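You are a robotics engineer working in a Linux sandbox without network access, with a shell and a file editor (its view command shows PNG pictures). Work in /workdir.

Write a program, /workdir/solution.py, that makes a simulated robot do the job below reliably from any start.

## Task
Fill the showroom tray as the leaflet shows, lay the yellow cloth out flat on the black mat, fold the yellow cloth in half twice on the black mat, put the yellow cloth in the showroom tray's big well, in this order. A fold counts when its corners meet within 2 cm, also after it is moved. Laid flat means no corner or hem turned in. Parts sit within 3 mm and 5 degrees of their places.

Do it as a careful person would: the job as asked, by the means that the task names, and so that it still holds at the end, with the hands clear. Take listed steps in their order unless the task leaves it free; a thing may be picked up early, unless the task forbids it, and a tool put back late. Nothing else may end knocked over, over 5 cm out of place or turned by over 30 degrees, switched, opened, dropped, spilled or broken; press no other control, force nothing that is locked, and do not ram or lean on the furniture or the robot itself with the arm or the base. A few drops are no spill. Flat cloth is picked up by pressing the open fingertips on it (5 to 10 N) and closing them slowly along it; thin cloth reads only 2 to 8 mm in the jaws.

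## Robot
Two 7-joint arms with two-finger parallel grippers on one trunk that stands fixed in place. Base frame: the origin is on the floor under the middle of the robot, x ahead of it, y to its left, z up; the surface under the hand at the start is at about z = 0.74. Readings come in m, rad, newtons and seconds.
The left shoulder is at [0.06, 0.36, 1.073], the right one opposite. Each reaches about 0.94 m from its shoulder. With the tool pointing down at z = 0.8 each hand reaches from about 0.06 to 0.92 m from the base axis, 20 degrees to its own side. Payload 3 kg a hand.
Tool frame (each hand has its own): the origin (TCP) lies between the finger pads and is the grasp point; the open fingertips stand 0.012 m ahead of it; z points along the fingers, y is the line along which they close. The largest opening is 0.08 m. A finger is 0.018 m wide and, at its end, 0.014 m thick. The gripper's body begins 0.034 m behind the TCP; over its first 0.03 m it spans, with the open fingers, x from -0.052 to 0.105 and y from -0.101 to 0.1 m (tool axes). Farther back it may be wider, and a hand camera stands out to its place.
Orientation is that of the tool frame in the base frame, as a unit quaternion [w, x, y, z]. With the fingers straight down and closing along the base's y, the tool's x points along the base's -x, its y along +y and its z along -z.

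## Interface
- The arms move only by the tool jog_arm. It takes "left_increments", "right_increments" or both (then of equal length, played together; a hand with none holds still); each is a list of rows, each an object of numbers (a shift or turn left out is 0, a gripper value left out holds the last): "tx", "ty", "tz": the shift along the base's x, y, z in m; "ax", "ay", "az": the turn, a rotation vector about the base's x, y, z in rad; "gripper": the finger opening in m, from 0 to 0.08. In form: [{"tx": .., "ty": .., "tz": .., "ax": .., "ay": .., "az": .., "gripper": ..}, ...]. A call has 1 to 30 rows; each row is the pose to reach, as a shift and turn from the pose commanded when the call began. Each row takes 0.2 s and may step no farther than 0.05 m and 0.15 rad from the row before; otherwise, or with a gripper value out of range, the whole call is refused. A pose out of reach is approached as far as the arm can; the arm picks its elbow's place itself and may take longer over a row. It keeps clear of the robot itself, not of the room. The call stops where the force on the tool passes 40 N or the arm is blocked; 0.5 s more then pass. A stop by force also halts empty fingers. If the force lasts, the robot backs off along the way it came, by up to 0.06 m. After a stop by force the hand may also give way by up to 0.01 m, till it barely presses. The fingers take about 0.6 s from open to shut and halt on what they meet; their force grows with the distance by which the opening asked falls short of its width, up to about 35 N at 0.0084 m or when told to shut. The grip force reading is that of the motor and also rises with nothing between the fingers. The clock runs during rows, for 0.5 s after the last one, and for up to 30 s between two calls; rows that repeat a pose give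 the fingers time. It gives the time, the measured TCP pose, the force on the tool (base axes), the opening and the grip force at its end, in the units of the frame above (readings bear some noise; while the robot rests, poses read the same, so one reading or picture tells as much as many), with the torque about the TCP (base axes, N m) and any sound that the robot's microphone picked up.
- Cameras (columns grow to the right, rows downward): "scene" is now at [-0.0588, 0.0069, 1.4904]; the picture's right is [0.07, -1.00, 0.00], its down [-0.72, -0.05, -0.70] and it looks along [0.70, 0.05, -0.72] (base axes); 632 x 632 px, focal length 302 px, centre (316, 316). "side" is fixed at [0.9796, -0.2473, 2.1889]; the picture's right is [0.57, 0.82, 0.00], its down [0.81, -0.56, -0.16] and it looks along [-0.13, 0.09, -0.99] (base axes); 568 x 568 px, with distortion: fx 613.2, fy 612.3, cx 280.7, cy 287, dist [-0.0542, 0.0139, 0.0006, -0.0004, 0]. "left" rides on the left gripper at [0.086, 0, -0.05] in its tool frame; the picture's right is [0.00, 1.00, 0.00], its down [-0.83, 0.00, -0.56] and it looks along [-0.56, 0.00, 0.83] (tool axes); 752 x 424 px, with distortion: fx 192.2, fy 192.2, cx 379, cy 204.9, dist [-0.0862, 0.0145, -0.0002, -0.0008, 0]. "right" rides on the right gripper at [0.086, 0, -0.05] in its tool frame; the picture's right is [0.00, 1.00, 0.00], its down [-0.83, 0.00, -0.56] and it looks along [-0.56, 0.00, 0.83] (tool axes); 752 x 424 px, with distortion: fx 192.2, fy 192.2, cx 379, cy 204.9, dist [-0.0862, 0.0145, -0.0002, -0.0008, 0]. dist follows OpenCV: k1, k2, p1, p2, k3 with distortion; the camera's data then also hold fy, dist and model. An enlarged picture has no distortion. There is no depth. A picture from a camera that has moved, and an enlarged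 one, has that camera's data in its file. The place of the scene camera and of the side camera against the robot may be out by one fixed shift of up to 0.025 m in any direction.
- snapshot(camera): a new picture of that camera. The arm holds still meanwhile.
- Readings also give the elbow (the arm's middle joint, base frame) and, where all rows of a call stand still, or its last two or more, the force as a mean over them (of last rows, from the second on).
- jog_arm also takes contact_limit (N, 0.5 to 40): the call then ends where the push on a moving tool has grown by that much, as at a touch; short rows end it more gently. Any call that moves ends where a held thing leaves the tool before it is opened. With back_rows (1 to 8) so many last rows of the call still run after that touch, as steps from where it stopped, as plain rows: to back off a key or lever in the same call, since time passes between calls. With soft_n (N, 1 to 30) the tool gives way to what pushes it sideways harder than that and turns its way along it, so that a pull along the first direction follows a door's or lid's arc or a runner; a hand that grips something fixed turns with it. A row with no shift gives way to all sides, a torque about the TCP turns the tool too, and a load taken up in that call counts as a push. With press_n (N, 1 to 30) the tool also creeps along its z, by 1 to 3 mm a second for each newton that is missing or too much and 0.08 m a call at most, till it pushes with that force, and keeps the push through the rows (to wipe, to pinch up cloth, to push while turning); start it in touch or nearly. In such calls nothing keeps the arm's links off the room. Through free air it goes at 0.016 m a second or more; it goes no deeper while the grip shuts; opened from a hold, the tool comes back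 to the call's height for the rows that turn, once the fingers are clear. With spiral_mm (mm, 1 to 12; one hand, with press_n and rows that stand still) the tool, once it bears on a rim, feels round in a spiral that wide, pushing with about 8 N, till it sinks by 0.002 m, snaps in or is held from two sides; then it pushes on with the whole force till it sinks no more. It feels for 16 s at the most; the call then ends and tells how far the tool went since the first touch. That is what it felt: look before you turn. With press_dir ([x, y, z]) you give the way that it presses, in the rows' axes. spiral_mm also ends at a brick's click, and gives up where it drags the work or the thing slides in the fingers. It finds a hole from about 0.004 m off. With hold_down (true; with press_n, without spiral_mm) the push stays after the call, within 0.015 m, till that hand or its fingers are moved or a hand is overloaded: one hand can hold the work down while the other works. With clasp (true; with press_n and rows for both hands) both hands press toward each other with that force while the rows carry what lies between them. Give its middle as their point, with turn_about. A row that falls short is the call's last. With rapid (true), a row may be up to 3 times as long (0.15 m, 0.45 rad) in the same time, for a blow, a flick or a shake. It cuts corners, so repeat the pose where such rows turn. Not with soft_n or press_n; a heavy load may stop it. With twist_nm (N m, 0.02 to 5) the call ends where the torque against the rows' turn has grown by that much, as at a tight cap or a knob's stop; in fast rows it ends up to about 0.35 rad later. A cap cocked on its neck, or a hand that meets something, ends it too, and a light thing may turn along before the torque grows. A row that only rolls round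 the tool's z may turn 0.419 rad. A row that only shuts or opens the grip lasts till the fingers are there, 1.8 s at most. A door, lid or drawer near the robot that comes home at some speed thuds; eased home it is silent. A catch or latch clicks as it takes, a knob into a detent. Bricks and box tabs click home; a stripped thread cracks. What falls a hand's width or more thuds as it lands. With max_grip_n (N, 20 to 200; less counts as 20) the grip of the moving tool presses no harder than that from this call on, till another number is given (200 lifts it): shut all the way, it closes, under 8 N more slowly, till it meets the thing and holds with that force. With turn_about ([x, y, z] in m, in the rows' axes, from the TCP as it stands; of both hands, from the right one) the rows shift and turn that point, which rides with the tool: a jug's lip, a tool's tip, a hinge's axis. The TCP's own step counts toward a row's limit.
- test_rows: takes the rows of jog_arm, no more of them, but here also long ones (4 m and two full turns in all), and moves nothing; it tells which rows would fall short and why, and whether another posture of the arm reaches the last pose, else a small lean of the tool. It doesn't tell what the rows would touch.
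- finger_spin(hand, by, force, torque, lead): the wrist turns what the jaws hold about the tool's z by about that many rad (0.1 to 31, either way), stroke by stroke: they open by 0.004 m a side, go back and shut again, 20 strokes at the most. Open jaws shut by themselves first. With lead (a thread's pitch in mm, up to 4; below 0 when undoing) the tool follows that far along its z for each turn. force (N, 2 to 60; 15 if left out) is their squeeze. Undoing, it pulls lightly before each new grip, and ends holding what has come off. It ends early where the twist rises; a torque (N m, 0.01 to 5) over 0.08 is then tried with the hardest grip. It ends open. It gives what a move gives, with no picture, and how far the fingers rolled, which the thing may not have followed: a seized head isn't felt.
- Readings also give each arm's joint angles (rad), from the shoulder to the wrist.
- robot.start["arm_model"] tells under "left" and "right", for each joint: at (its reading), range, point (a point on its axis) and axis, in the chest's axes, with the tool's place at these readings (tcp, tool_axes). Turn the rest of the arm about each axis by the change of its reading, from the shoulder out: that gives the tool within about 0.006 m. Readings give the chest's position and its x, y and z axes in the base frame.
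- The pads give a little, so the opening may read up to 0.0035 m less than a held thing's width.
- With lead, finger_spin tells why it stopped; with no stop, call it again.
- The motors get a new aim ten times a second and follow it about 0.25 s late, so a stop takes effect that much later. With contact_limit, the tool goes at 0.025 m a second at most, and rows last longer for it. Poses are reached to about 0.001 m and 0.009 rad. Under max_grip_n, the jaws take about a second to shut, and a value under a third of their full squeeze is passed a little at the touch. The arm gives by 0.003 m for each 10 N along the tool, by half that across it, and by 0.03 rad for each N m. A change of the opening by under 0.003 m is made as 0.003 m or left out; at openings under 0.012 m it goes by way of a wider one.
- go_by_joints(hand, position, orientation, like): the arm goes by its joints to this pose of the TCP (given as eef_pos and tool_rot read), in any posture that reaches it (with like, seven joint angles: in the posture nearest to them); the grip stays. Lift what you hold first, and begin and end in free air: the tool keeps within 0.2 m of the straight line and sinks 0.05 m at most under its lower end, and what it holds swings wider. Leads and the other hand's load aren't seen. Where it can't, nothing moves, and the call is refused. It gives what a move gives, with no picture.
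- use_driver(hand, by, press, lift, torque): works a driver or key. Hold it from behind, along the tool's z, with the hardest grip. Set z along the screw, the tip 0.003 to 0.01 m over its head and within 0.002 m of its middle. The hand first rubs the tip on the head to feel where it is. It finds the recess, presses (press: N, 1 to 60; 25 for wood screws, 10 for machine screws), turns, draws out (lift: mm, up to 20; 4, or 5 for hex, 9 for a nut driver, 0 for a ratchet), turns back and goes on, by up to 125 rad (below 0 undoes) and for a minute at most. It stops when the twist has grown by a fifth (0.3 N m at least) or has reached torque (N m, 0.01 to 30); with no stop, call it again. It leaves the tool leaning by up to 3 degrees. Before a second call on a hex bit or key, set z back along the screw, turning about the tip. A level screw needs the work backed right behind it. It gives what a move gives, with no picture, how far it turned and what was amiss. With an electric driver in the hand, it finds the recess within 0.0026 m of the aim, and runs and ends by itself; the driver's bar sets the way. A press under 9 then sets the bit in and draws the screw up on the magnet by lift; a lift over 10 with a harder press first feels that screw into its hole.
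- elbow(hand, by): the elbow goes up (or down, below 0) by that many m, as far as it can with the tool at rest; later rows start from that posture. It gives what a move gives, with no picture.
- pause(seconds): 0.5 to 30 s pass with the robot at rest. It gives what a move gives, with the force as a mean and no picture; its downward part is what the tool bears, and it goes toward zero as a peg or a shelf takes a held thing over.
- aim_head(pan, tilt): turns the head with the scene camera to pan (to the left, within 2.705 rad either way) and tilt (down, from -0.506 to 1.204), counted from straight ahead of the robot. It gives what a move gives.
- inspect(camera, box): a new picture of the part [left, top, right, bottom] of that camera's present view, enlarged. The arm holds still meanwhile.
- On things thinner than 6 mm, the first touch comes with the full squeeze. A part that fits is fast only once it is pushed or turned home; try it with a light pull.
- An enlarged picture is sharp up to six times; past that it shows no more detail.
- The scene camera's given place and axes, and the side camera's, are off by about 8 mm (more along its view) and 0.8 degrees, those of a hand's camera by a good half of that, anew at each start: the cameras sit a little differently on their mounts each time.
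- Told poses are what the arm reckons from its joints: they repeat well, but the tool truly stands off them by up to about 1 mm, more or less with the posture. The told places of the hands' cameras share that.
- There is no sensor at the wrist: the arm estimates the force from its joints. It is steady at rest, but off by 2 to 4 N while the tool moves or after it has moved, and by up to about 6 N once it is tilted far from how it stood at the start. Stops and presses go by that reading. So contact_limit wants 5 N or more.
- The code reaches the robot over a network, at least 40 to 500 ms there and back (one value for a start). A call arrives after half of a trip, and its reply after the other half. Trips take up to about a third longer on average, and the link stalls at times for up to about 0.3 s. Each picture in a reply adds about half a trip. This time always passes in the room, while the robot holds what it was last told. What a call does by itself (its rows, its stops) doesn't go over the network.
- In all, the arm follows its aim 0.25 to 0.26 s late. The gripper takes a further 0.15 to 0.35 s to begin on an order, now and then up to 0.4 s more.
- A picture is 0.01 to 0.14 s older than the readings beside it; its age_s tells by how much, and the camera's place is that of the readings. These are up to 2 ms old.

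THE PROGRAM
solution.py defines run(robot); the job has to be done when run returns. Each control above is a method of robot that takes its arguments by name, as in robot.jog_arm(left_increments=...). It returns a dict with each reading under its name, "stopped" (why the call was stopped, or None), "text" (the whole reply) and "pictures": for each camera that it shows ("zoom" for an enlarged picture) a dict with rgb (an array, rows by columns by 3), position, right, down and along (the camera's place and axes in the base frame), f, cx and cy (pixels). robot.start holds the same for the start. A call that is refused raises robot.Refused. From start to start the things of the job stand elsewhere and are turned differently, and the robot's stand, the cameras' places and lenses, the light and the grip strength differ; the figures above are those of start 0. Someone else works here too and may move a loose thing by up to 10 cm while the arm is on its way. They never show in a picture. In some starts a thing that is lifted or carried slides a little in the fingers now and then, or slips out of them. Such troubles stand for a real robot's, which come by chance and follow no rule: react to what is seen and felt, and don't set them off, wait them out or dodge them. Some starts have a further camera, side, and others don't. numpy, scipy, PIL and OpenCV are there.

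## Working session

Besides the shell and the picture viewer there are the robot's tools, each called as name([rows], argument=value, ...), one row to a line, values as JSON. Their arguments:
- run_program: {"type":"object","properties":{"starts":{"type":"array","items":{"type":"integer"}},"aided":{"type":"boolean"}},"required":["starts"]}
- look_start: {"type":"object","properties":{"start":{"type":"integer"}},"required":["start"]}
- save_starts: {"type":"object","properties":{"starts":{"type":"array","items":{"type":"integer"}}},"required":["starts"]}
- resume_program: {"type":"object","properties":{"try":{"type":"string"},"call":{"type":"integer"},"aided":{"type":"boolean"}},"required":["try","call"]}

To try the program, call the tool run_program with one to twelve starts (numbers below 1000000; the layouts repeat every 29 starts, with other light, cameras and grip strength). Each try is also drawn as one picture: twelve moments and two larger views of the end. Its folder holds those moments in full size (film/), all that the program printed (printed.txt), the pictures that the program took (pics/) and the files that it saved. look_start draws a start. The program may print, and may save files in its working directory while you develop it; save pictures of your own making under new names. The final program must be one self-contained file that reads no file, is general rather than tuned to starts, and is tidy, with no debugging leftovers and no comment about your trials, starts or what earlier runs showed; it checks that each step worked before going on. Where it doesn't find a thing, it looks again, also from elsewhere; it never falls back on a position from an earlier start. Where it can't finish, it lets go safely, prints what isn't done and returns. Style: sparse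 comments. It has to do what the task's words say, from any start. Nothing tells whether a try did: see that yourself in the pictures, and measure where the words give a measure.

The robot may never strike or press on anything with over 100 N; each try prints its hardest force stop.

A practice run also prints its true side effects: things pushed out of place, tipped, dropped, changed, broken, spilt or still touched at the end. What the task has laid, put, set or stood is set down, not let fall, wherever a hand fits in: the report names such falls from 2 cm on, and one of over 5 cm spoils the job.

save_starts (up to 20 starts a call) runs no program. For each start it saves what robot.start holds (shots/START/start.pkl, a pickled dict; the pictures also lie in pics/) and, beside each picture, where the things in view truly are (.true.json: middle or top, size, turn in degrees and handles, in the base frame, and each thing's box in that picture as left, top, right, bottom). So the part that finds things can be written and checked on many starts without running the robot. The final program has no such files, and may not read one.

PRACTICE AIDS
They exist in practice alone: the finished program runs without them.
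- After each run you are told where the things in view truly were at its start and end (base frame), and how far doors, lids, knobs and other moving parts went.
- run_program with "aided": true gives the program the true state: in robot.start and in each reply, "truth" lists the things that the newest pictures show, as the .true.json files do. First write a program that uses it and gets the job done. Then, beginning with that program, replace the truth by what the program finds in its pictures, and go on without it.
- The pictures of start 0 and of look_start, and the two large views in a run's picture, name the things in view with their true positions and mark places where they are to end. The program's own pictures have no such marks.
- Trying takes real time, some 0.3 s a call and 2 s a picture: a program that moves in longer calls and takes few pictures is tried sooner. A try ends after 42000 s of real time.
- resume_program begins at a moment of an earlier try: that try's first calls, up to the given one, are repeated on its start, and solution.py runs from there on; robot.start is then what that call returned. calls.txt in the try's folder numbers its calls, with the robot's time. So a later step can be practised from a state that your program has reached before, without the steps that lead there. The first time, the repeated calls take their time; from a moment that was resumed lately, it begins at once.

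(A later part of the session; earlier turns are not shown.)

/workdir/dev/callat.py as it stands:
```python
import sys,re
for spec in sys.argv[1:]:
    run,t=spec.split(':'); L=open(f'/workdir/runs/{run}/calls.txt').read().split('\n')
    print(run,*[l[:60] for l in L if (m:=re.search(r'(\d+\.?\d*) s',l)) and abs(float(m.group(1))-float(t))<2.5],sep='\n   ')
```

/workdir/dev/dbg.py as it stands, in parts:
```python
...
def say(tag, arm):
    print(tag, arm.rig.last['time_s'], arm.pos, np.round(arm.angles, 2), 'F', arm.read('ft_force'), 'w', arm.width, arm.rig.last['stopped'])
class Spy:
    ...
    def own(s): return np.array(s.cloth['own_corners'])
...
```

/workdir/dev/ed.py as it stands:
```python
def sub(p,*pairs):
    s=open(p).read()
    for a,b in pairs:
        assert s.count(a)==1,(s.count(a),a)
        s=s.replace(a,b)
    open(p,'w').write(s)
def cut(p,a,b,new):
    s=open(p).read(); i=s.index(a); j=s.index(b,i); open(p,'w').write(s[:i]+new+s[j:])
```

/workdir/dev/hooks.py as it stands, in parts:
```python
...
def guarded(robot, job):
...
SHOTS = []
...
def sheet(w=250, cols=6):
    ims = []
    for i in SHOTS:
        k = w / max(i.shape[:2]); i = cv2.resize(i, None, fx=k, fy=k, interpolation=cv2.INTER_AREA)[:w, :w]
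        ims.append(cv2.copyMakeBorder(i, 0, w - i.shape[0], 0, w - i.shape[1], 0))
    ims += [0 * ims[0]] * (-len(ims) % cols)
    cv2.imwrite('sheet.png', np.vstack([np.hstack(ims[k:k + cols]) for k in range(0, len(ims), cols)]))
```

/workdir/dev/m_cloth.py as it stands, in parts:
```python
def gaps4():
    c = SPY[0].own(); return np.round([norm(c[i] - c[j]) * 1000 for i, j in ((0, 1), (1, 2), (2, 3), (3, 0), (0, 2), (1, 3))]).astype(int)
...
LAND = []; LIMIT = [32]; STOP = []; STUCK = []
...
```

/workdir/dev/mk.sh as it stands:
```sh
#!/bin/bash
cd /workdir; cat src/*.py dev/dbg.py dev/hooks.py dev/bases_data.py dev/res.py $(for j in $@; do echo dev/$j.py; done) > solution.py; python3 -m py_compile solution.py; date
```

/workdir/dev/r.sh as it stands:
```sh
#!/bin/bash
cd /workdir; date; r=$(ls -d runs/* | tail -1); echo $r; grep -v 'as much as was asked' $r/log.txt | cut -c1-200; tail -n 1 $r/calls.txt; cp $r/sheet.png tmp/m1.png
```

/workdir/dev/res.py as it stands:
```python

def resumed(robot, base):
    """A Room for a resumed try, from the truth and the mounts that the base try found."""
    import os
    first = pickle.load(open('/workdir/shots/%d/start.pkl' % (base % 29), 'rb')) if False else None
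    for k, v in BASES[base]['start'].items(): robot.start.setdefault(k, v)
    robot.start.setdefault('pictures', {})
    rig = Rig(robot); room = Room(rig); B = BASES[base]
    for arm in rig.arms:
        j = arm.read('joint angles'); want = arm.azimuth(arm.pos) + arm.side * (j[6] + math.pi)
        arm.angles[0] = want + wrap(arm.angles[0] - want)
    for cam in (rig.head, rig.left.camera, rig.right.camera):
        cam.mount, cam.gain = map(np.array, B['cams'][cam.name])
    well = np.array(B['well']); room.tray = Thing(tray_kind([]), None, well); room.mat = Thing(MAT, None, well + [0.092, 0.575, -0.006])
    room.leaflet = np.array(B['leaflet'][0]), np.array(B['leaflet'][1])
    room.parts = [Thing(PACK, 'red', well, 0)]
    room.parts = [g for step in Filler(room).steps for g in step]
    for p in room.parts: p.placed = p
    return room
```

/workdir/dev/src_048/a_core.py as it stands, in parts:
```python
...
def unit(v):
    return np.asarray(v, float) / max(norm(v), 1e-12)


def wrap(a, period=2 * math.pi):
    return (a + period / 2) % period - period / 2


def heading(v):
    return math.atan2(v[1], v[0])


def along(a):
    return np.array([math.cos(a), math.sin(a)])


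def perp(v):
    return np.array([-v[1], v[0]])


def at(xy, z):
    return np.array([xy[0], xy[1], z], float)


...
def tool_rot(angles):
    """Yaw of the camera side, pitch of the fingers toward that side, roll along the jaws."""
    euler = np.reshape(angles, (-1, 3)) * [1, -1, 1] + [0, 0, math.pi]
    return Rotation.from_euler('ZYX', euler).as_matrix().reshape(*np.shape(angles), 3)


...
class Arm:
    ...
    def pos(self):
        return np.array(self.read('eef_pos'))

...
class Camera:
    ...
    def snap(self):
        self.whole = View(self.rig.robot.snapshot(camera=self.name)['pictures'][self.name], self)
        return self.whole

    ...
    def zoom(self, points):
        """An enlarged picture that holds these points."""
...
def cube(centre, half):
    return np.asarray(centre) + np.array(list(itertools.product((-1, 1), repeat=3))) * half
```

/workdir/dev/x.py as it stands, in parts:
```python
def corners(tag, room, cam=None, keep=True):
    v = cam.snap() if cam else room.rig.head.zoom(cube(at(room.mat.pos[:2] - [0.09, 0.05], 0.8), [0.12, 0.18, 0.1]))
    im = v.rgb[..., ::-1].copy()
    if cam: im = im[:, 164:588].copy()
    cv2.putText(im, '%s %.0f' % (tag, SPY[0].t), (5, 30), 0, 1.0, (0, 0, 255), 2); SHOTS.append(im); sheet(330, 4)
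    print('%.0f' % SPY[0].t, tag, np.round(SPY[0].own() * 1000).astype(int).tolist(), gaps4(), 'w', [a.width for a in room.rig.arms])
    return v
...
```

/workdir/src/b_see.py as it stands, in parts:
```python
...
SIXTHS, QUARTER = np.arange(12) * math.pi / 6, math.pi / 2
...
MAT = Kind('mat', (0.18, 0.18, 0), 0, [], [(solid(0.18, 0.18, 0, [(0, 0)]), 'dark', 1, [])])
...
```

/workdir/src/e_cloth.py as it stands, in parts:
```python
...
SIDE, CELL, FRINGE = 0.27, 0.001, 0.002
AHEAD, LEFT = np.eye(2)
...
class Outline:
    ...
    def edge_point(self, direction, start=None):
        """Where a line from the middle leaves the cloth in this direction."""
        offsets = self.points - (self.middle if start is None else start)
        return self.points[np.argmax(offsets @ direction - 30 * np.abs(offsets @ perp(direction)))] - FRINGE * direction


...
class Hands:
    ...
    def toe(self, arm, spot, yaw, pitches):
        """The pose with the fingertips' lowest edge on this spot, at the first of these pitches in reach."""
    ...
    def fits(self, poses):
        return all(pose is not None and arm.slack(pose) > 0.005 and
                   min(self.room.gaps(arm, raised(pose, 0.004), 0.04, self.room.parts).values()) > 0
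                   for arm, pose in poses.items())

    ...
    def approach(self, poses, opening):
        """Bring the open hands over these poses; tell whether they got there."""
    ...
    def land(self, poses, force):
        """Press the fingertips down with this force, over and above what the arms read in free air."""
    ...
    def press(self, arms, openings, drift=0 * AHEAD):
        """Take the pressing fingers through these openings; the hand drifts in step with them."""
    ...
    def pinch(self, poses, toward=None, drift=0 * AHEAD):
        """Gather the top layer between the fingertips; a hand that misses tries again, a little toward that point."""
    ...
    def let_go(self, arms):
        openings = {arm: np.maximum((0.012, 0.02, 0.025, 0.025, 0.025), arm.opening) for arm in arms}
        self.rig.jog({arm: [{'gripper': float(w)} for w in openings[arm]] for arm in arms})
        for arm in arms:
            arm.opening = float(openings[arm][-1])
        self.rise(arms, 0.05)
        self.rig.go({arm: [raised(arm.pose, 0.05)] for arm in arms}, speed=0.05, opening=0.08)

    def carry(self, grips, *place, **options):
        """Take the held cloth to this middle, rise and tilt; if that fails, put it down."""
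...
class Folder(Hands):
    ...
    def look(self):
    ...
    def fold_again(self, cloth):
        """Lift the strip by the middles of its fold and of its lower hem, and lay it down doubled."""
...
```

```bash
cd /workdir && dev/r.sh
```

```text
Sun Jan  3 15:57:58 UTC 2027
runs/053_start141
1418 LOOK f0 103% at [698  94] sides [245 269 271 277] diag [366 385] dent 3 bulge 25 | open 0.97 gaps [269 271 250 245 380 351] top 0.756
1418  > smooth
1454 LOOK f0 99% at [697  91] sides [256 273 274 264] diag [378 376] dent 11 bulge 10 | open 0.92 gaps [272 273 259 251 373 373] top 0.753
1454  > spread
1454   pair 3.84 [0.5888 0.2127] [ 0.5781 -0.0187] -1.0 [ 0. -0.]
    pinched 0.0019 0.0019 | 11:11.1/-0.4 3:2.4/-0.1 6:7.0/-0.1,5.2/0.3
1483   taut 0.244 0.244 0.88
1513 LOOK f0 80% at [609 106] sides [206 270 206 273] diag [340 341] dent 2 bulge 6 | open 0.76 gaps [270 216 264 217 342 346] top 0.75
1513  > move [0.121 0.   ]
1530 LOOK f0 104% at [699 106] sides [273 272 272 268] diag [384 383] dent 2 bulge 8 | open 0.96 gaps [271 270 264 267 378 380] top 0.751
1530  > fold_once
    pinched 0.0019 0.0019 | 5:6.6/-0.5 6:7.1/-0.2,5.8/0.6
1571 LOOK f1 54% at [628 107] sides [136 279 135 270] diag [304 307] dent 7 bulge 10 | open 0.5 gaps [272   3 274  13 275 271] top 0.755
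1571  > fold_again
1589 LOOK f1 53% at [626 107] sides [137 275 136 269] diag [304 305] dent 8 bulge 6 | open 0.5 gaps [264   8 273  11 272 265] top 0.758
    pinched 0.0022 0.0017 | 6:6.1/0.3 6:6.0/-0.4,6.6/0.5
    under 0.00 [226   4 230  14 229 228]
1634 LOOK f2 27% at [628 191] sides [126 136 136 145] diag [182 201] dent 2 bulge 11 | open 0.25 gaps [17  6  3 17 19  4] top 0.765
1634  > stow
    pinched 0.0017 | 6:5.6/1.4
1680 LOOK f2 29% at [ 669 -408] sides [239  67 200  68] diag [244 213] dent 3 bulge 57 | open 0.26 gaps [  7 170  38 157 176 151] top 0.789
1680  > fetch
1680   fetch right [ 0.7304 -0.3276]
    pinched 0.0029 | 6:2.2/-0.4 6:6.2/-0.9
1734 LOOK f0 35% at [663  63] sides [ 96 252  69 252] diag [275 253] dent 20 bulge 30 | open 0.32 gaps [ 93 180  63 223 263 137] top 0.782
1734  > spread
1734   pair 0.76 [0.6777 0.1893] [ 0.6303 -0.023 ] -1.0 [ 0. -0.]
    pinched 0.0029 0.0022 | 6:6.8/1.2,5.7/0.6
1763   taut 0.22 0.124 0.34
1799 LOOK f0 47% at [777  17] sides [162 277  80 237] diag [274 287] dent 7 bulge 18 | open 0.42 gaps [ 73 241  39 230 265 210] top 0.77
1799  > spread
1799   pair 2.1 [0.8264 0.134 ] [ 0.7108 -0.0616] -1.0 [-0. -0.]
    pinched 0.0019 0.0019 | 6:5.1/0.6,6.9/-1.6
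1829   taut 0.297 0.168 0.49
1851 LOOK f0 51% at [757  85] sides [243 251  79 250] diag [274 297] dent 35 bulge 22 | open 0.45 gaps [213 223 123 243 120 285] top 0.785
1851  > spread
1851   pair 3.83 [0.7619 0.217 ] [0.6711 0.0176] -1.0 [-0. -0.]
    pinched 0.0019 0.0019 | 6:6.3/0.0,5.7/0.4
1873   taut 0.237 0.236 0.84
1896 LOOK f0 79% at [607 108] sides [204 272 203 272] diag [337 341] dent 2 bulge 8 | open 0.76 gaps [215 269 214 262 340 343] top 0.753
1896  > move [0.121 0.   ]
1914 LOOK f0 103% at [696 105] sides [270 272 270 265] diag [381 381] dent 3 bulge 9 | open 0.95 gaps [270 269 265 262 374 380] top 0.754
1914  > fold_once
    pinched 0.0019 0.0019 | 5:4.5/-0.4 6:6.7/-0.3,4.4/0.2
1958 LOOK f1 51% at [630 104] sides [137 277 133 272] diag [306 306] dent 22 bulge 9 | open 0.48 gaps [  5 271   9 270 273 268] top 0.768
Traceback (most recent call last):
  File "solution.py", line 2285, in guarded
    end = job(robot)
  File "solution.py", line 2368, in job
    F.finish(); clear_hands(room); return 'done'
    ~~~~~~~~^^
  File "solution.py", line 2145, in finish
    cloth = self.look()
  File "solution.py", line 1886, in look
    note('look', cloth, self)
    ~~~~^^^^^^^^^^^^^^^^^^^^^
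  File "solution.py", line 2345, in note
    if len(STUCK) >= LIMIT[0]: raise Trouble('limit')
                               ^^^^^^^^^^^^^^^^^^^^^^
<run_path>.Trouble: limit
916 1957.8 s inspect
```

View /workdir/tmp/m1.png

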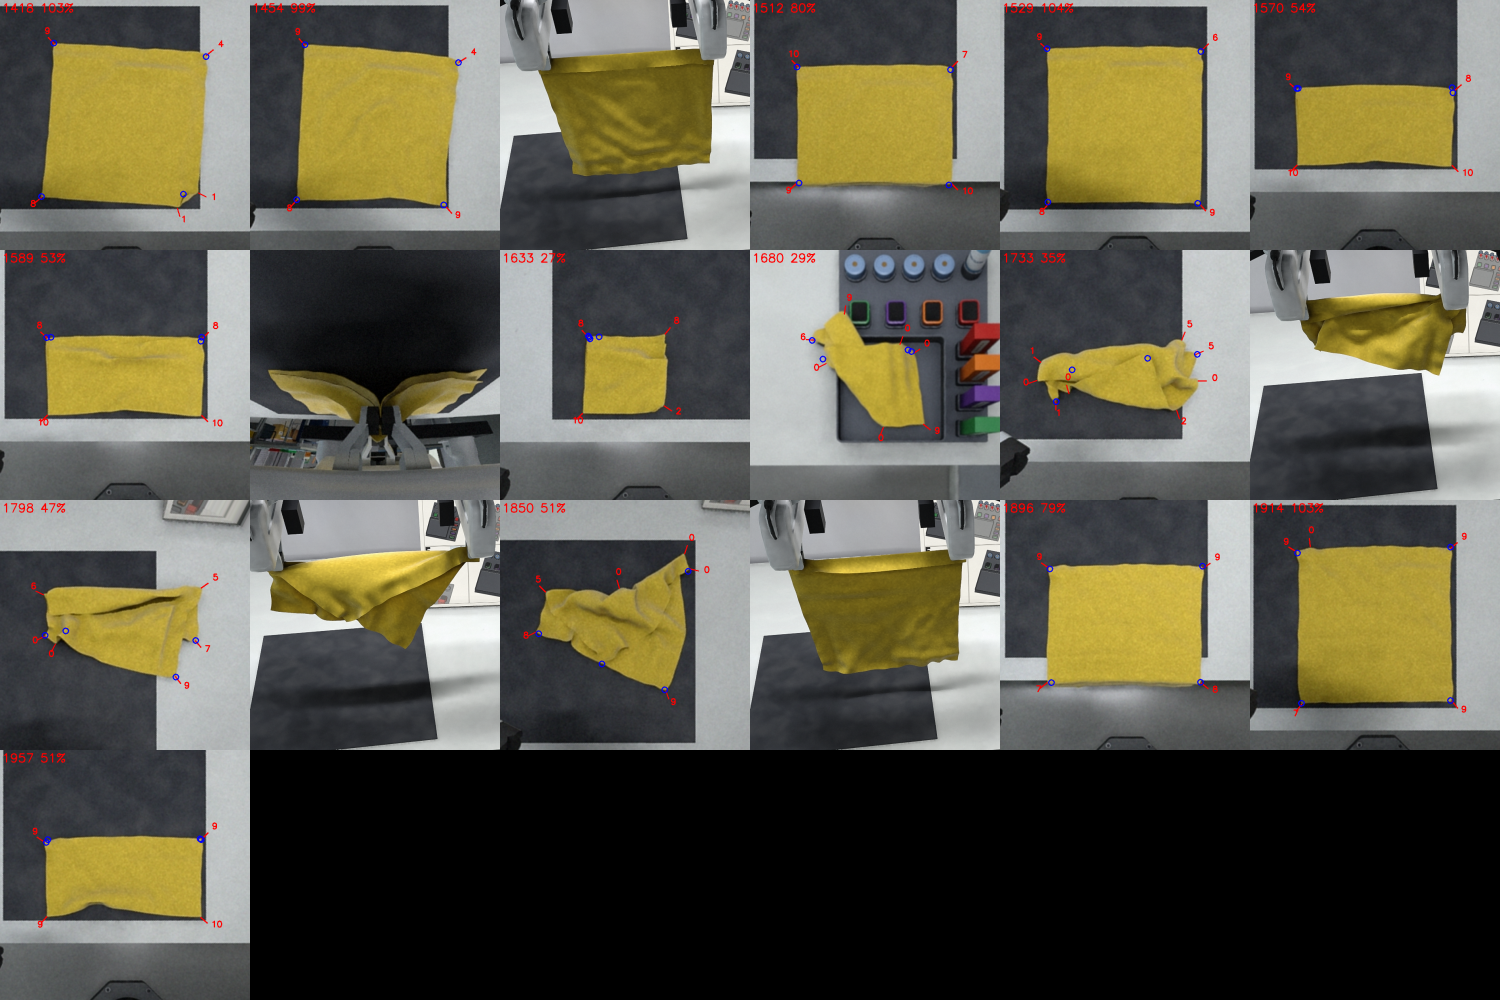

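```bash
cd /workdir && cat dev/own.py; python3 dev/own.py 053_start141:1529,1570,1588,1633; cat dev/y.py; for r in runs/049* runs/050*; do echo $r; grep -v 'as much as' $r/log.txt | cut -c1-220; done
```

```text
import sys,pickle,numpy as np,cv2,re
sys.path.insert(0,'/workdir'); sys.path.insert(0,'/workdir/dev')
import solution as S, off
rows=[]
for spec in sys.argv[1:]:
    run,ts=spec.split(':'); V=pickle.load(open(f'/workdir/runs/{run}/views.pkl','rb')); W=off.views_of(run) if 0 else None
    row=[]
    for t in map(int,ts.split(',')):
        tag,d=min(V,key=lambda v:abs(int(v[0].split('@')[1])-t))
        c=[x for x in d['things'] if 'cloth' in x['name']][0]; own=np.array(c['own_corners'])
        print(run,tag,np.round(own*1000).astype(int).tolist(),c['top_z'])
        v=S.View.__new__(S.View); v.__dict__.update(d); v.rgb=cv2.imdecode(d['png'],1); v.camera=type('C',(),dict(mount=d['mount']))
        m=np.array(c['centre'][:2]); h=0.1 if np.ptp(own[:,1])<0.1 else 0.15; n=375
        g=np.stack(np.meshgrid(m[0]+np.linspace(h,-h,n),m[1]+np.linspace(h,-h,n),indexing='ij'),-1)
        im=S.sample(v.rgb,v.project(np.dstack([g,np.full((n,n),.75)])))[...,::-1].copy()
        for k,q in enumerate(own):
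            p=v.on_plane(v.project(q),.75); p=(int((m[1]+h-p[1])/2/h*n),int((m[0]+h-p[0])/2/h*n)); cv2.circle(im,p,4,(255,0,0),1); cv2.putText(im,str(k),p,0,.5,(0,0,255),1)
        cv2.putText(im,'%s %d'%(run[-3:],t),(2,18),0,.6,(0,0,255),2); rows.append(im)
rows+=[0*rows[0]]*(-len(rows)%4)
cv2.imwrite('/workdir/tmp/m1.png',np.vstack([np.hstack(rows[k:k+4]) for k in range(0,len(rows),4)]))
053_start141 view_of/look@1530 [[828, -28, 747], [833, 243, 743], [563, 242, 746], [561, -22, 749]] 0.751
053_start141 view_of/look@1571 [[684, -30, 752], [692, 242, 744], [692, 245, 743], [693, -29, 743]] 0.755
053_start141 view_of/look@1589 [[686, -27, 752], [693, 237, 744], [692, 245, 743], [693, -28, 743]] 0.758
053_start141 view_of/look@1634 [[695, 237, 743], [691, 253, 745], [696, 256, 744], [694, 254, 743]] 0.765

K = dict(over=0.005, side=0.0, peel=True, open2=0.04, drag=0.04, trace=True, spot=0.0, pitch=-0.3, inside=0.004, tilt=0.2)
def trace(tag, F, c=None, cam=None):
    arm = F.rig.right
    v = cam.snap() if cam else F.rig.head.zoom(cube(at(F.grips([arm])[0] + [0.03, 0.0] if c is None else c, 0.8), [0.08, 0.14, 0.09]))
    im = v.rgb[..., ::-1].copy()
    if cam: im = im[:, 164:588].copy()
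    cv2.putText(im, '%s %.0f' % (tag, SPY[0].t), (5, 30), 0, 1.0, (0, 0, 255), 2); SHOTS.append(im); sheet()
    print('%.0f' % SPY[0].t, '  ', tag, np.round(SPY[0].own() * 1000).astype(int).tolist(), 'max', gaps4().max())
def fold1(F, cloth):
    near_right, far_right, far_left, near_left = cloth.corners
    across = unit(far_left + near_left - far_right - near_right)
    middles = (far_left + near_left) / 2, (far_right + near_right) / 2
    poses = {}
    for arm, middle in zip(F.rig.arms, middles):
        spot = cloth.edge_point(arm.side * across, middle) - arm.side * 0.008 * across
        spot += perp(across) * ((middle - spot) @ perp(across) - K['over'])
        poses[arm] = F.toe(arm, spot, heading(arm.side * across), (0, -0.15, -0.3, -0.35))
    assert F.fits(poses) and F.pinch(cloth, poses)
    middle, grips = F.grips(poses)
    end = np.array([F.room.mat.pos[0] - MAT.half[0] + 0.02, F.home[1]])
    square = {arm: (arm.side * norm(offset) * LEFT, np.array([arm.side * QUARTER, angles[1], 0])) for arm, (offset, angles) in grips.items()}
    F.folds, F.where = 1, end + 0.07 * AHEAD
    if F.carry(grips, middle, 0.145, speed=0.12) and F.lay(square, end, -AHEAD, SIDE / 2, 0.3): F.let_go(poses)
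def hem_shot(F, cloth):
    p = cloth.edge_point(AHEAD); v = F.rig.left.camera.zoom(cube(at(p, 0.745), [0.03, 0.06, 0]))
    g = mesh(p - 0.06, p + 0.06, 0.0003)[::-1, ::-1]; im = sample(v.rgb, v.project(np.dstack([g, np.full(g.shape[:2], 0.744)])))[..., ::-1].copy(); SHOTS.append(im); sheet()
def fold2(F, cloth):
    left, right = F.rig.arms
    near_right, far_right, far_left, near_left = cloth.corners
    ahead = -perp(unit(far_left + near_left - far_right - near_right))
    middle, yaw = cloth.corners.mean(0) + K['side'] * perp(ahead), heading(ahead)
    if K['peel']: F.peel(cloth, cloth.edge_point(ahead, middle), ahead); cloth = F.look(); hem_shot(F, cloth)
    hem, fold = cloth.edge_point(ahead, middle), cloth.edge_point(-ahead, middle)
    poses = {left: F.toe(left, hem - K['inside'] * ahead, yaw, (K['pitch'], -0.15)), right: F.toe(right, fold + 0.004 * ahead, yaw, (0.5, 0.65))}
    print('fits', F.fits(poses))
    assert F.pinch(None, poses, K['open2'])
    middle, grips = F.grips(poses)
    assert F.carry(grips, middle, 0.035, speed=0.1); trace('35', F, cam=left.camera)
    end = np.array([middle[0], max(0.14, F.room.mat.pos[1] - MAT.half[1] + 0.02)]); way = -perp(ahead); tilt = K['tilt'] * at(perp(way), 0); L = SIDE / 2
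    F.folds, F.where = 2, end + 0.07 * LEFT
    assert F.carry(grips, middle, 0.145, speed=0.1); trace('hang', F, cam=left.camera)
    for back, rise, speed in ((L + K['drag'], L + 0.01, 0.15), (0.7 * L + K['drag'], 0.7 * L + 0.014, 0.11), (K['drag'], 0.022, 0.11), (0, 0.009, 0.06)):
        assert F.carry(grips, end - back * way, rise, tilt, speed=speed)
        if K['trace']: trace('lay', F, cam=left.camera)
    F.let_go(poses)
def stow2(F, cloth):
    arm, tray = F.rig.right, F.room.tray
    near_right, far_right, far_left, near_left = cloth.corners
    inward = unit(far_left + near_left - far_right - near_right); mid = cloth.middle - K['spot'] * perp(inward)
    edge, opening = cloth.edge_point(-inward, mid), 0.04
    poses = {arm: F.toe(arm, edge + 0.008 * inward, heading(inward) + QUARTER, (0,))}
    print('stow pose', poses[arm], F.fits(poses))
    assert F.approach(None, poses, opening) and F.land(poses, 5.5)
    F.press(poses, np.r_[np.arange(opening, 0, -0.005)[1:], 0, 0, 0], -inward / 2); F.rise(poses, 0.012); print('  width', arm.width); trace('held', F, cam=arm.camera)
    middle, grips = F.grips([arm]); way = -along(tray.yaw)
    turned = {arm: (0 * way, arm.angles + [wrap(heading(way) - heading(-inward)), 0, 0])}
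    end, floor = tray.pos[:2] + 0.06 * way + K['spot'] * perp(way), tray.pos[2] - F.surface; F.where = tray.pos[:2]
    tilt = K['tilt'] * at(perp(way), 0)
    assert F.carry(grips, middle, 0.05, speed=0.05); trace('up', F)
    assert F.carry(grips, middle, 0.17, speed=0.08)
    for back, rise, speed in ((0.175, 0.16, 0.12), (0.16, 0.125, 0.08), (0.04, 0.03, 0.08), (0, 0.012, 0.06)):
        assert F.carry(turned, end - back * way, floor + rise, tilt, speed=speed)
        if K['trace']: trace('stow', F, cam=arm.camera)
    F.let_go([arm])
def base_of(robot): return {882: 125, 930: 125, 870: 132, 809: 116, 958: 118, 813: 131}[int(robot.start['time_s'])]
def job(robot):
    room = resumed(robot, base_of(robot)); F = Folder(room); F.where = F.home; F.fronts = [room.mat.pos[0] - 0.22]
    F.where = F.where - [0.07, 0]; cloth = F.look()
    fold2(F, cloth); cloth = F.look(); trace('packet', F, F.where)
    stow2(F, cloth); F.look(); trace('end', F, F.where)
def run(robot): guarded(robot, job)
runs/049_start125
883 LOOK f0 105% at [699 209] sides [273 274 272 268] diag [387 382] dent 0 bulge 6 | open 0.98 gaps [271 274 268 272 386 381] top 0.748
    pinched 0.0022 0.002 | 7:7.9/-0.2,5.5/0.7
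930 LOOK f1 54% at [628 207] sides [135 281 135 275] diag [308 310] dent 2 bulge 9 | open 0.51 gaps [274   5 275   4 279 270] top 0.751
930    strip [[693, 346, 744], [693, 72, 743], [692, 67, 743], [693, 342, 743]] max 279
fits True
    pinched 0.002 0.0018 | 7:7.1/0.4,6.7/0.4
951    35 [[698, 324, 743], [695, 97, 743], [680, 76, 743], [690, 341, 743]] max 265
955    lay [[691, 335, 764], [692, 305, 762], [539, 244, 741], [615, 302, 743]] max 179
957    lay [[694, 308, 743], [690, 287, 743], [539, 244, 741], [615, 302, 743]] max 168
960    lay [[699, 295, 743], [689, 293, 744], [539, 244, 741], [611, 304, 743]] max 168
962    lay [[697, 260, 744], [692, 261, 744], [537, 242, 741], [566, 313, 743]] max 161
974 LOOK f2 36% at [611 210] sides [136 134 189 150] diag [182 243] dent 0 bulge 38 | open 0.34 gaps [  5 156  77 141 161 137] top 0.779
974    packet [[697, 260, 743], [692, 260, 743], [537, 242, 741], [566, 313, 743]] max 161
stow pose [ 0.6243  0.1338  0.7554 -2.9654  0.      0.    ] True
  width 0.0
990    held [[701, 254, 744], [693, 260, 744], [537, 242, 741], [565, 313, 743]] max 164
992   carry failed None 0.0
Traceback (most recent call last):
  File "solution.py", line 2191, in guarded
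    end = job(robot)
  File "solution.py", line 2340, in job
    stow2(F, cloth); F.look(); trace('end', F, F.where)
    ~~~~~^^^^^^^^^^
  File "solution.py", line 2329, in stow2
    assert F.carry(grips, middle, 0.05, speed=0.05); trace('up', F)
           ~~~~~~~^^^^^^^^^^^^^^^^^^^^^^^^^^^^^^^^^
AssertionError
runs/050_start125
931 LOOK f0 54% at [628 207] sides [135 280 136 275] diag [308 310] dent 2 bulge 8 | open 0.51 gaps [274   5 275   4 279 270] top 0.751
950 LOOK f0 53% at [627 207] sides [137 276 136 273] diag [303 310] dent 4 bulge 6 | open 0.51 gaps [266   9 275   1 275 266] top 0.757
fits True
    pinched 0.0025 0.0018 | 6:5.3/0.5 6:6.3/-0.1,4.3/0.3
979    35 [[692, 321, 744], [694, 98, 744], [697, 92, 743], [697, 322, 743]] max 230
982    hang [[682, 232, 765], [681, 186, 768], [686, 188, 762], [687, 230, 762]] max 46
984    lay [[685, 335, 765], [685, 300, 767], [690, 301, 761], [687, 332, 761]] max 35
987    lay [[684, 309, 743], [681, 273, 743], [689, 283, 743], [687, 308, 743]] max 36
989    lay [[684, 303, 744], [680, 271, 743], [686, 282, 743], [687, 303, 743]] max 33
991    lay [[683, 263, 747], [688, 254, 743], [691, 263, 746], [687, 266, 746]] max 12
1004 LOOK f2 27% at [627 197] sides [137 137 140 124] diag [182 198] dent 1 bulge 8 | open 0.26 gaps [12 10  5  3  8 12] top 0.771
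1004    packet [[684, 265, 747], [688, 254, 743], [691, 263, 745], [687, 266, 746]] max 12
stow pose [ 0.6316  0.136   0.7554 -3.0704  0.      0.    ] True
  width 0.0037
1020    held [[682, 275, 746], [685, 264, 743], [688, 274, 745], [683, 277, 745]] max 13
1022    up [[683, 264, 746], [686, 254, 743], [689, 263, 745], [684, 266, 745]] max 12
1030    stow [[775, -401, 792], [737, -384, 783], [740, -396, 785], [768, -399, 785]] max 43
1032    stow [[766, -400, 762], [730, -394, 751], [731, -404, 752], [757, -397, 761]] max 38
1035    stow [[725, -401, 769], [722, -395, 763], [719, -405, 764], [726, -399, 770]] max 11
1037    stow [[699, -398, 752], [698, -393, 749], [696, -402, 750], [701, -397, 751]] max 9
1051 LOOK f2 27% at [ 635 -331] sides [134 142 129 138] diag [198 185] dent 0 bulge 6 | open 0.26 gaps [6 9 7 2 5 5] top 0.772
1051    end [[698, -398, 752], [697, -393, 749], [695, -402, 750], [700, -397, 751]] max 9
```

View /workdir/runs/050_start125/sheet.png

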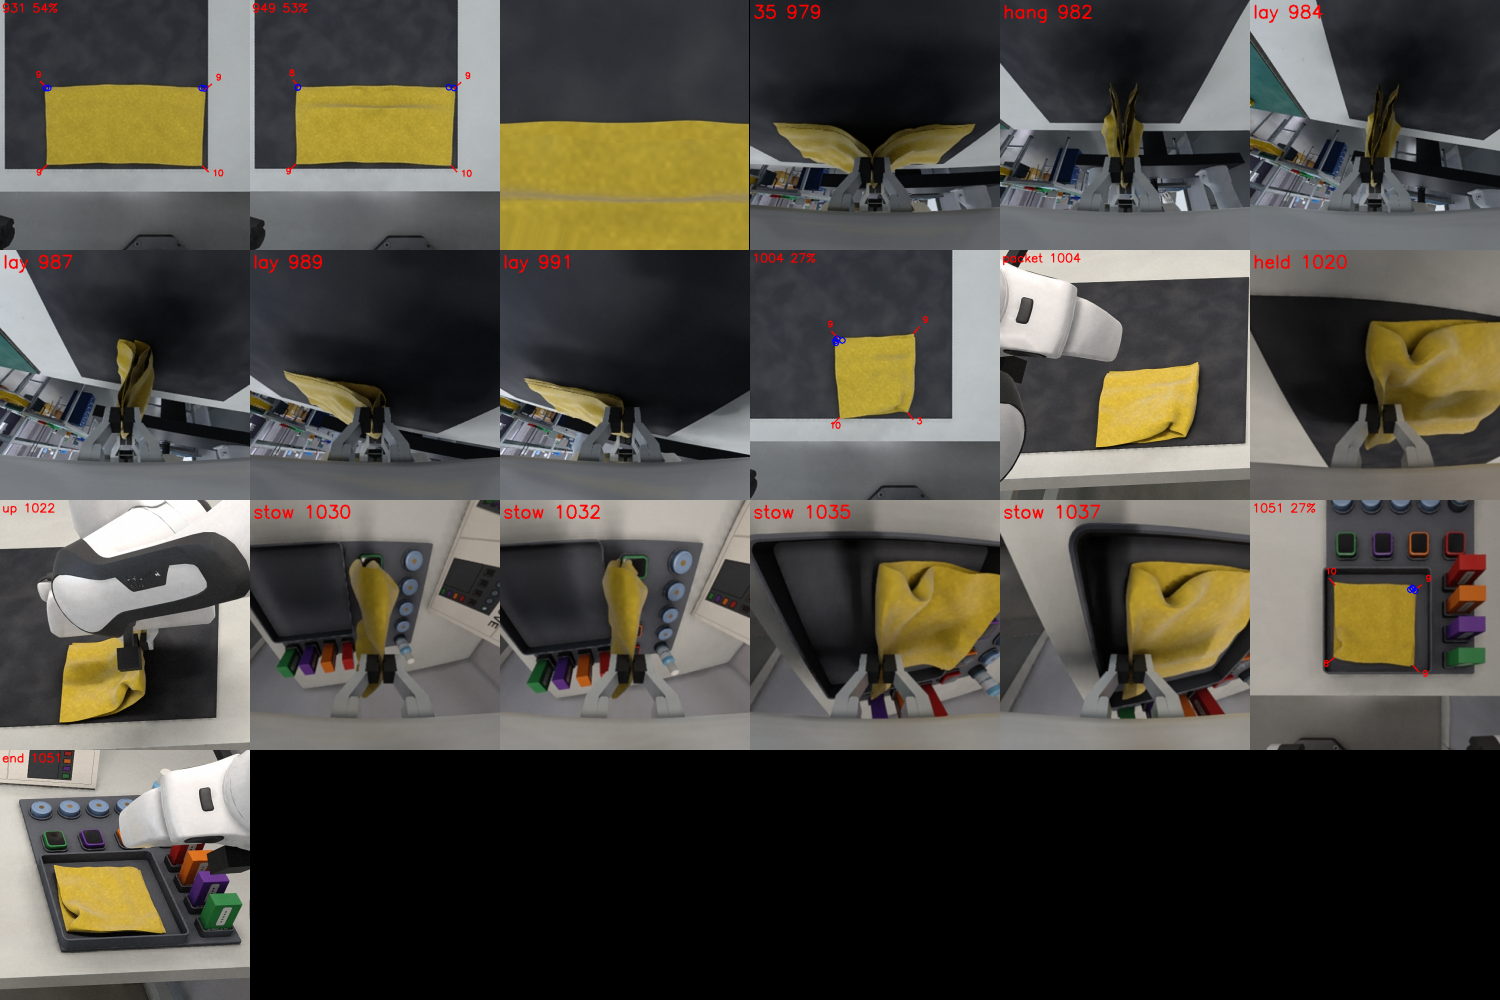

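```bash
cd /workdir && python3 dev/callat.py 053_start141:1571 ; grep -n '15[67][0-9]\.' runs/053_start141/calls.txt | tail -8; cat > dev/y.py <<'EOF'

K = dict(path=((0.2, 0.145, 0.15), (0.135, 0.115, 0.08), (0.03, 0.022, 0.1), (0, 0.009, 0.06)), tilt=0.2, opening=0.05, outside=0.008, roll=0.05, force=5.5, stow=True)
def trace(tag, F, c=None, cam=None):
    arm = F.rig.right
    v = cam.snap() if cam else F.rig.head.zoom(cube(at(F.grips([arm])[0] + [0.03, 0.0] if c is None else c, 0.8), [0.08, 0.14, 0.09]))
    im = v.rgb[..., ::-1].copy()
    if cam: im = im[100:, 214:538].copy()
    cv2.putText(im, '%s %.0f' % (tag, SPY[0].t), (5, 30), 0, 1.0, (0, 0, 255), 2); SHOTS.append(im); sheet()
    print('%.0f' % SPY[0].t, '  ', tag, np.round(SPY[0].own() * 1000).astype(int).tolist(), 'max', gaps4().max())
def lay2(F, grips, end, way, length, tilt, drag=0.04):
    trace('hang', F, cam=F.rig.left.camera)
    for back, rise, speed in K['path']:
        assert F.carry(grips, end - back * way, rise, K['tilt'] * at(perp(way), 0), speed=speed)
        trace('lay', F, cam=F.rig.left.camera)
    return True
def stow2(F, cloth):
    arm, tray = F.rig.right, F.room.tray
    near_right, far_right, far_left, near_left = cloth.corners
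    inward, way, opening = unit(far_left + near_left - far_right - near_right), -along(tray.yaw), K['opening']
    pose = F.toe(arm, cloth.edge_point(-inward) + (opening / 2 - K['outside']) * inward, heading(inward) + QUARTER, (0,))
    pose[5] = K['roll']; y = tool_rot(pose[3:])[:, 1]
    if (y[:2] @ inward) * y[2] < 0: pose[5] *= -1
    pose[2] += 0.002; poses = {arm: pose}
    print('stow pose', pose, F.fits(poses))
    assert F.approach(poses, opening) and F.land(poses, K['force']); trace('landed', F, cam=arm.camera); print(LAND)
    ws = np.r_[np.arange(opening, 0, -0.005)[1:], 0, 0, 0]
    for part in (ws[:3], ws[3:5], ws[5:7], ws[7:]):
        F.press(poses, part, -inward / 2); trace('%.0f' % (arm.width * 1000), F, cam=arm.camera); say('', arm)
    F.rise(poses, 0.012); print('  width', arm.width); trace('held', F, cam=arm.camera)
    if not K['stow'] or arm.width < 0.003: return
    middle, grips = F.grips([arm])
    turned = {arm: (0 * way, np.array([arm.angles[0] + wrap(heading(way) - heading(-inward)), 0, 0]))}
    end, floor, F.where = tray.pos[:2] + 0.052 * way, tray.pos[2] - F.surface, tray.pos[:2]
    assert F.carry(grips, middle, 0.17, speed=0.07); trace('up', F, cam=arm.camera)
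    for back, rise, speed in (0.175, 0.16, 0.12), (0.16, 0.125, 0.08), (0.04, 0.03, 0.08), (0, 0.012, 0.06):
        assert F.carry(turned, end - back * way, floor + rise, 0.2 * at(perp(way), 0), speed=speed)
        trace('stow', F, cam=arm.camera)
    F.let_go([arm])
def job(robot):
    room = resumed(robot, 141); F = Folder(room); F.where = F.home - [0.07, 0]; F.fronts = [room.mat.pos[0] - 0.22]; F.folds = 1
    cloth = F.look(); Folder.lay = lay2
    F.fold_again(cloth); cloth = F.look(); trace('packet', F, F.where)
    stow2(F, cloth)
    if F.rig.right.opening: F.look(); trace('end', F, F.where)
def run(robot): guarded(robot, job)
EOF
dev/mk.sh m_cloth y
```

```text
053_start141
   759 1570.7 s jog_arm
   760 1571.0 s inspect
756:756 1561.6 s jog_arm
757:757 1563.2 s jog_arm
758:758 1565.6 s jog_arm
759:759 1570.7 s jog_arm
760:760 1571.0 s inspect
761:761 1576.0 s jog_arm
762:762 1577.2 s jog_arm
763:763 1578.7 s jog_arm
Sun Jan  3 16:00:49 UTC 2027
```

resume_program(try="053_start141", call=760, aided=true)

```text
start 141: the program ran to its end; ended at 1667 s after 55 calls; force stops 0; side effects: sh cloth is still touched; picture: runs/054_start141/film.png
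truly, at the start (base frame, m): small cleaner bottle middle [0.7, -0.139, 0.78], turned -57.0 degrees; round watch charger middle [0.719, -0.221, 0.746], turned -172.0 degrees; green watch head middle [0.711, -0.277, 0.745], turned -95.0 degrees; green strap pack middle [0.725, -0.078, 0.772], turned 103.0 degrees; round watch charger middle [0.537, -0.004, 0.748], turned 60.0 degrees; purple watch head middle [0.797, -0.142, 0.745], turned 11.0 degrees; purple strap pack middle [0.798, -0.236, 0.772], turned -89.0 degrees; round watch charger middle [0.656, -0.08, 0.746], turned -99.0 degrees; orange watch head middle [0.641, -0.168, 0.745], turned 11.0 degrees; orange strap pack middle [0.593, -0.121, 0.772], turned -97.0 degrees; round watch charger middle [0.864, -0.276, 0.746], turned -86.0 degrees; red watch head middle [0.534, -0.091, 0.745], turned 121.0 degrees; red strap pack middle [0.627, -0.306, 0.772], turned 40.0 degrees; yellow cloth middle [0.773, 0.19, 0.761], its own corners [[0.734, 0.28, 0.743], [0.747, 0.196, 0.743], [0.785, 0.069, 0.743], [0.702, 0.177, 0.755]], 26% lying open; black mat top [0.73, 0.14, 0.742], turned -90.0 degrees; showroom tray's big well top [0.638, -0.435, 0.748], turned -90.0 degrees
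truly, at the end (base frame, m): small cleaner bottle middle [0.848, -0.575, 0.788], turned -57.0 degrees; round watch charger middle [0.848, -0.475, 0.754], turned -172.0 degrees; green watch head middle [0.77, -0.383, 0.753], turned -90.0 degrees; round watch charger middle [0.848, -0.375, 0.754], turned 59.0 degrees; purple watch head middle [0.77, -0.444, 0.753], turned -89.0 degrees; round watch charger middle [0.848, -0.525, 0.754], turned -144.0 degrees; orange watch head middle [0.77, -0.506, 0.753], turned -90.0 degrees; round watch charger middle [0.847, -0.425, 0.754], turned -131.0 degrees; red watch head middle [0.77, -0.568, 0.753], turned -89.0 degrees; yellow cloth middle [0.625, 0.199, 0.752], its own corners [[0.685, 0.246, 0.743], [0.68, 0.257, 0.746], [0.692, 0.263, 0.743], [0.689, 0.26, 0.743]], 22% lying open; black mat top [0.73, 0.14, 0.742], turned -90.0 degrees; yellow thumb nut middle [0.627, 0.683, 0.749], turned 0.0 degrees; yellow thumb nut middle [0.566, 0.683, 0.749], turned 0.0 degrees; yellow thumb nut middle [0.688, 0.683, 0.749], turned 0.0 degrees; sealed grey watch middle [0.572, 0.752, 0.745], turned -81.0 degrees; sealed grey watch middle [0.644, 0.752, 0.745], turned -94.0 degrees
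None
```

```bash
cd /workdir && dev/r.sh
```

```text
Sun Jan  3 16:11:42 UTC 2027
runs/054_start141
1576 LOOK f1 54% at [627 106] sides [137 276 135 273] diag [305 307] dent 5 bulge 9 | open 0.51 gaps [273   2 274  12 275 272] top 0.753
1576  > fold_again
1595 LOOK f1 53% at [627 106] sides [137 274 136 270] diag [304 305] dent 6 bulge 6 | open 0.51 gaps [264   7 274  11 271 267] top 0.758
    pinched 0.0022 0.0017 | 6:7.1/0.4 6:4.3/-0.3,5.9/0.4
    under 0.00 [224   5 228  14 227 225]
1617    hang [[681, 86, 770], [673, 123, 770], [689, 124, 764], [692, 94, 765]] max 39
1621    lay [[680, 325, 766], [673, 353, 770], [691, 358, 764], [691, 334, 763]] max 35
1624    lay [[681, 267, 742], [674, 305, 746], [693, 307, 743], [692, 292, 744]] max 42
1627    lay [[685, 258, 742], [674, 283, 746], [693, 286, 743], [690, 279, 743]] max 29
1628    lay [[685, 243, 743], [674, 256, 748], [692, 260, 743], [689, 256, 743]] max 19
1642 LOOK f2 28% at [625 192] sides [133 133 135 139] diag [185 197] dent 5 bulge 10 | open 0.25 gaps [17 19  4 14 18 16] top 0.769
1642    packet [[684, 243, 743], [674, 256, 747], [692, 259, 743], [689, 256, 743]] max 19
stow pose [ 0.6298  0.1379  0.7575 -3.0602  0.     -0.05  ] True
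1656    landed [[684, 243, 743], [676, 257, 748], [692, 259, 743], [689, 256, 743]] max 18
['6:5.4/-1.0']
1658    35 [[684, 243, 743], [678, 255, 747], [692, 259, 743], [689, 257, 743]] max 18
 1658.1 [0.6297 0.145  0.756 ] [-3.06  0.   -0.05] F [-1.6, -3.4, 6.5] w 0.0348 None
1660    25 [[684, 244, 743], [679, 256, 747], [691, 259, 743], [689, 257, 743]] max 17
 1660.2 [0.6296 0.1506 0.7562] [-3.06 -0.   -0.05] F [-1.5, -2.2, 5.2] w 0.0247 None
1662    15 [[684, 244, 743], [683, 255, 746], [692, 260, 743], [689, 257, 743]] max 18
 1662.3 [0.6298 0.1544 0.7564] [-3.06 -0.   -0.05] F [-0.9, -3.3, 6.1] w 0.0151 None
1664    3 [[685, 246, 743], [681, 257, 746], [693, 263, 743], [690, 260, 743]] max 19
 1664.5 [0.63   0.1633 0.7613] [-3.06 -0.   -0.05] F [1.5, -2.0, 6.0] w 0.0029 None
  width 0.0029
1666    held [[685, 246, 743], [680, 257, 746], [692, 263, 743], [689, 260, 743]] max 18
815 1666.3 s snapshot
```

View /workdir/tmp/m1.png

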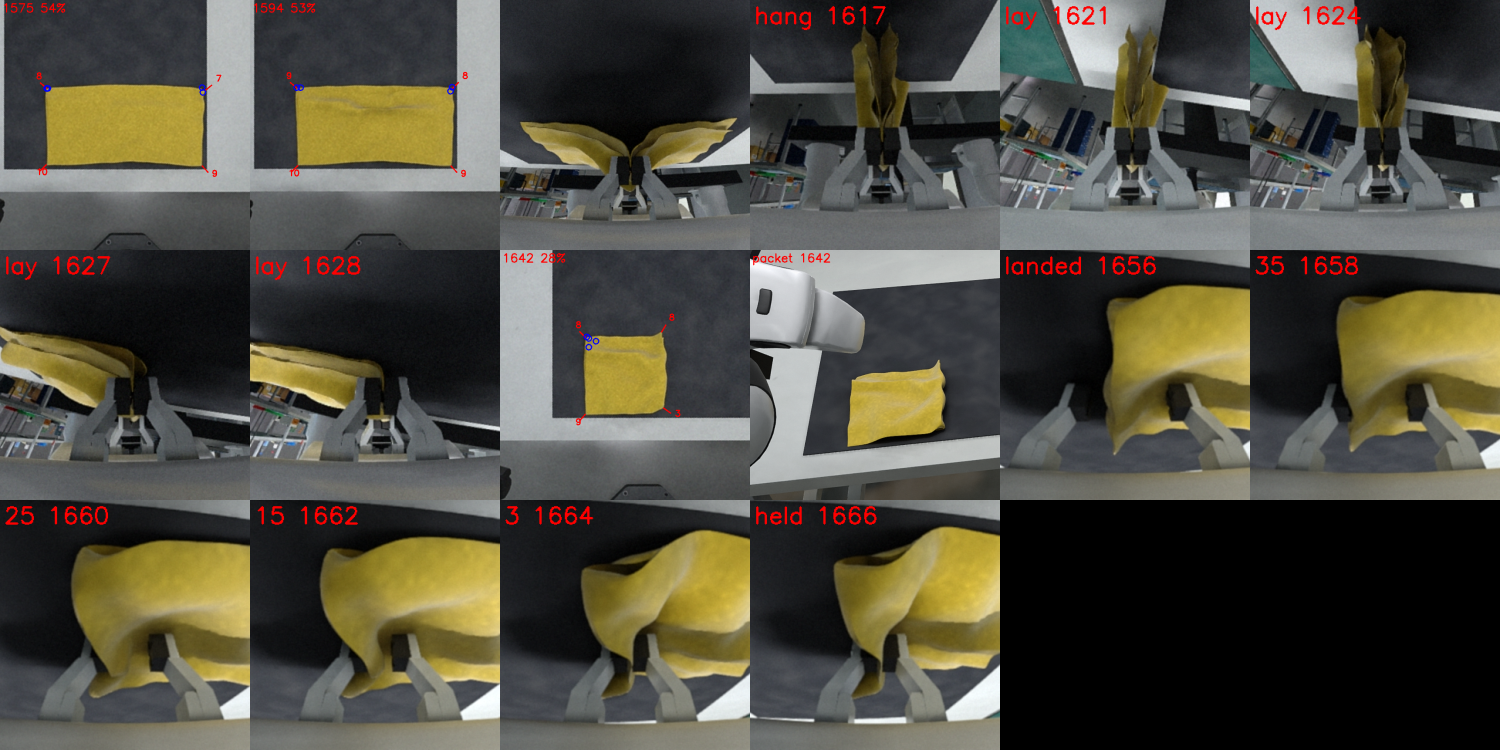

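```bash
cd /workdir && cat > /tmp/p.py <<'EOF'
import sys; sys.path.insert(0, 'dev')
from ed import *
sub('dev/y.py',
("stow=True)", "stow=True, draw=0.011, side=0.0035, inside=0.003, pitch=-0.3)"),
("arm.width < 0.003", "arm.width < 0.0024"),
("def stow2(F, cloth):", '''def peel2(F, edge, ahead):
    arm = F.rig.left
    poses = {arm: F.toe(arm, edge - 0.043 * ahead, heading(ahead) + QUARTER, (0,))}
    assert F.fits(poses) and F.approach(poses, 0.052) and F.land(poses, 5.5)
    F.press(poses, np.r_[np.linspace(0.052, 0.052 - K['draw'], 4)[1:], [0.052 - K['draw']] * 2], ahead / 2); F.rise(poses)
def fold2(F, cloth):
    left, right = F.rig.arms
    near_right, far_right, far_left, near_left = cloth.corners
    ahead = -perp(unit(far_left + near_left - far_right - near_right))
    middle, yaw = cloth.corners.mean(0) + K['side'] * perp(ahead), heading(ahead)
    hem = cloth.edge_point(ahead, middle)
    if K['draw']:
        peel2(F, hem, ahead); cloth = F.look(); print('receded', (hem - cloth.edge_point(ahead, middle)) @ ahead * 1000); trace('peeled', F, F.where)
    hem, fold = cloth.edge_point(ahead, middle), cloth.edge_point(-ahead, middle)
    poses = {left: F.toe(left, hem - K['inside'] * ahead, yaw, (K['pitch'], -0.15)), right: F.toe(right, fold + 0.004 * ahead, yaw, (0.5, 0.65))}
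    assert F.fits(poses) and F.pinch(poses)
    middle, grips = F.grips(poses)
    assert F.carry(grips, middle, 0.035, speed=0.1); trace('35', F, cam=left.camera)
    end = np.array([middle[0], max(0.135, F.room.mat.pos[1] - MAT.half[1] + 0.012)])
    F.folds, F.where = 2, end + 0.07 * LEFT
    assert F.carry(grips, middle, 0.145, speed=0.1) and lay2(F, grips, end, -perp(ahead), SIDE / 2, 0.2)
    F.let_go(poses)
def stow2(F, cloth):'''),
("    F.fold_again(cloth); cloth", "    fold2(F, cloth); cloth"))
EOF
python3 /tmp/p.py && dev/mk.sh m_cloth y
```

```text
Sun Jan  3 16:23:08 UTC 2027
```

resume_program(try="053_start141", call=760, aided=true)

```text
start 141: the program ran to its end; ended at 1706 s after 73 calls; force stops 0; side effects: none; picture: runs/055_start141/film.png
truly, at the start (base frame, m): small cleaner bottle middle [0.7, -0.139, 0.78], turned -57.0 degrees; round watch charger middle [0.719, -0.221, 0.746], turned -172.0 degrees; green watch head middle [0.711, -0.277, 0.745], turned -95.0 degrees; green strap pack middle [0.725, -0.078, 0.772], turned 103.0 degrees; round watch charger middle [0.537, -0.004, 0.748], turned 60.0 degrees; purple watch head middle [0.797, -0.142, 0.745], turned 11.0 degrees; purple strap pack middle [0.798, -0.236, 0.772], turned -89.0 degrees; round watch charger middle [0.656, -0.08, 0.746], turned -99.0 degrees; orange watch head middle [0.641, -0.168, 0.745], turned 11.0 degrees; orange strap pack middle [0.593, -0.121, 0.772], turned -97.0 degrees; round watch charger middle [0.864, -0.276, 0.746], turned -86.0 degrees; red watch head middle [0.534, -0.091, 0.745], turned 121.0 degrees; red strap pack middle [0.627, -0.306, 0.772], turned 40.0 degrees; yellow cloth middle [0.773, 0.19, 0.761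], its own corners [[0.734, 0.28, 0.743], [0.747, 0.196, 0.743], [0.785, 0.069, 0.743], [0.702, 0.177, 0.755]], 26% lying open; black mat top [0.73, 0.14, 0.742], turned -90.0 degrees; showroom tray's big well top [0.638, -0.435, 0.748], turned -90.0 degrees
truly, at the end (base frame, m): small cleaner bottle middle [0.848, -0.575, 0.788], turned -57.0 degrees; round watch charger middle [0.848, -0.475, 0.754], turned -172.0 degrees; green watch head middle [0.77, -0.383, 0.753], turned -90.0 degrees; green strap pack middle [0.574, -0.571, 0.78], turned 90.0 degrees; round watch charger middle [0.848, -0.375, 0.754], turned 59.0 degrees; purple watch head middle [0.77, -0.444, 0.753], turned -89.0 degrees; purple strap pack middle [0.618, -0.571, 0.78], turned -90.0 degrees; round watch charger middle [0.848, -0.525, 0.754], turned -144.0 degrees; orange watch head middle [0.77, -0.506, 0.753], turned -90.0 degrees; orange strap pack middle [0.662, -0.571, 0.78], turned -90.0 degrees; round watch charger middle [0.847, -0.425, 0.754], turned -131.0 degrees; red watch head middle [0.77, -0.568, 0.753], turned -89.0 degrees; red strap pack middle [0.706, -0.57, 0.78], turned 90.0 degrees; yellow cloth middle [0.63, -0.433, 0.752], its own corners [[0.707, -0.478, 0.752], [0.681, -0.502, 0.75], [0.692, -0.503, 0.749], [0.71, -0.471, 0.763]], 27% lying open; black mat top [0.73, 0.14, 0.742], turned -90.0 degrees; showroom tray's big well top [0.638, -0.435, 0.748], turned -90.0 degrees
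None
```

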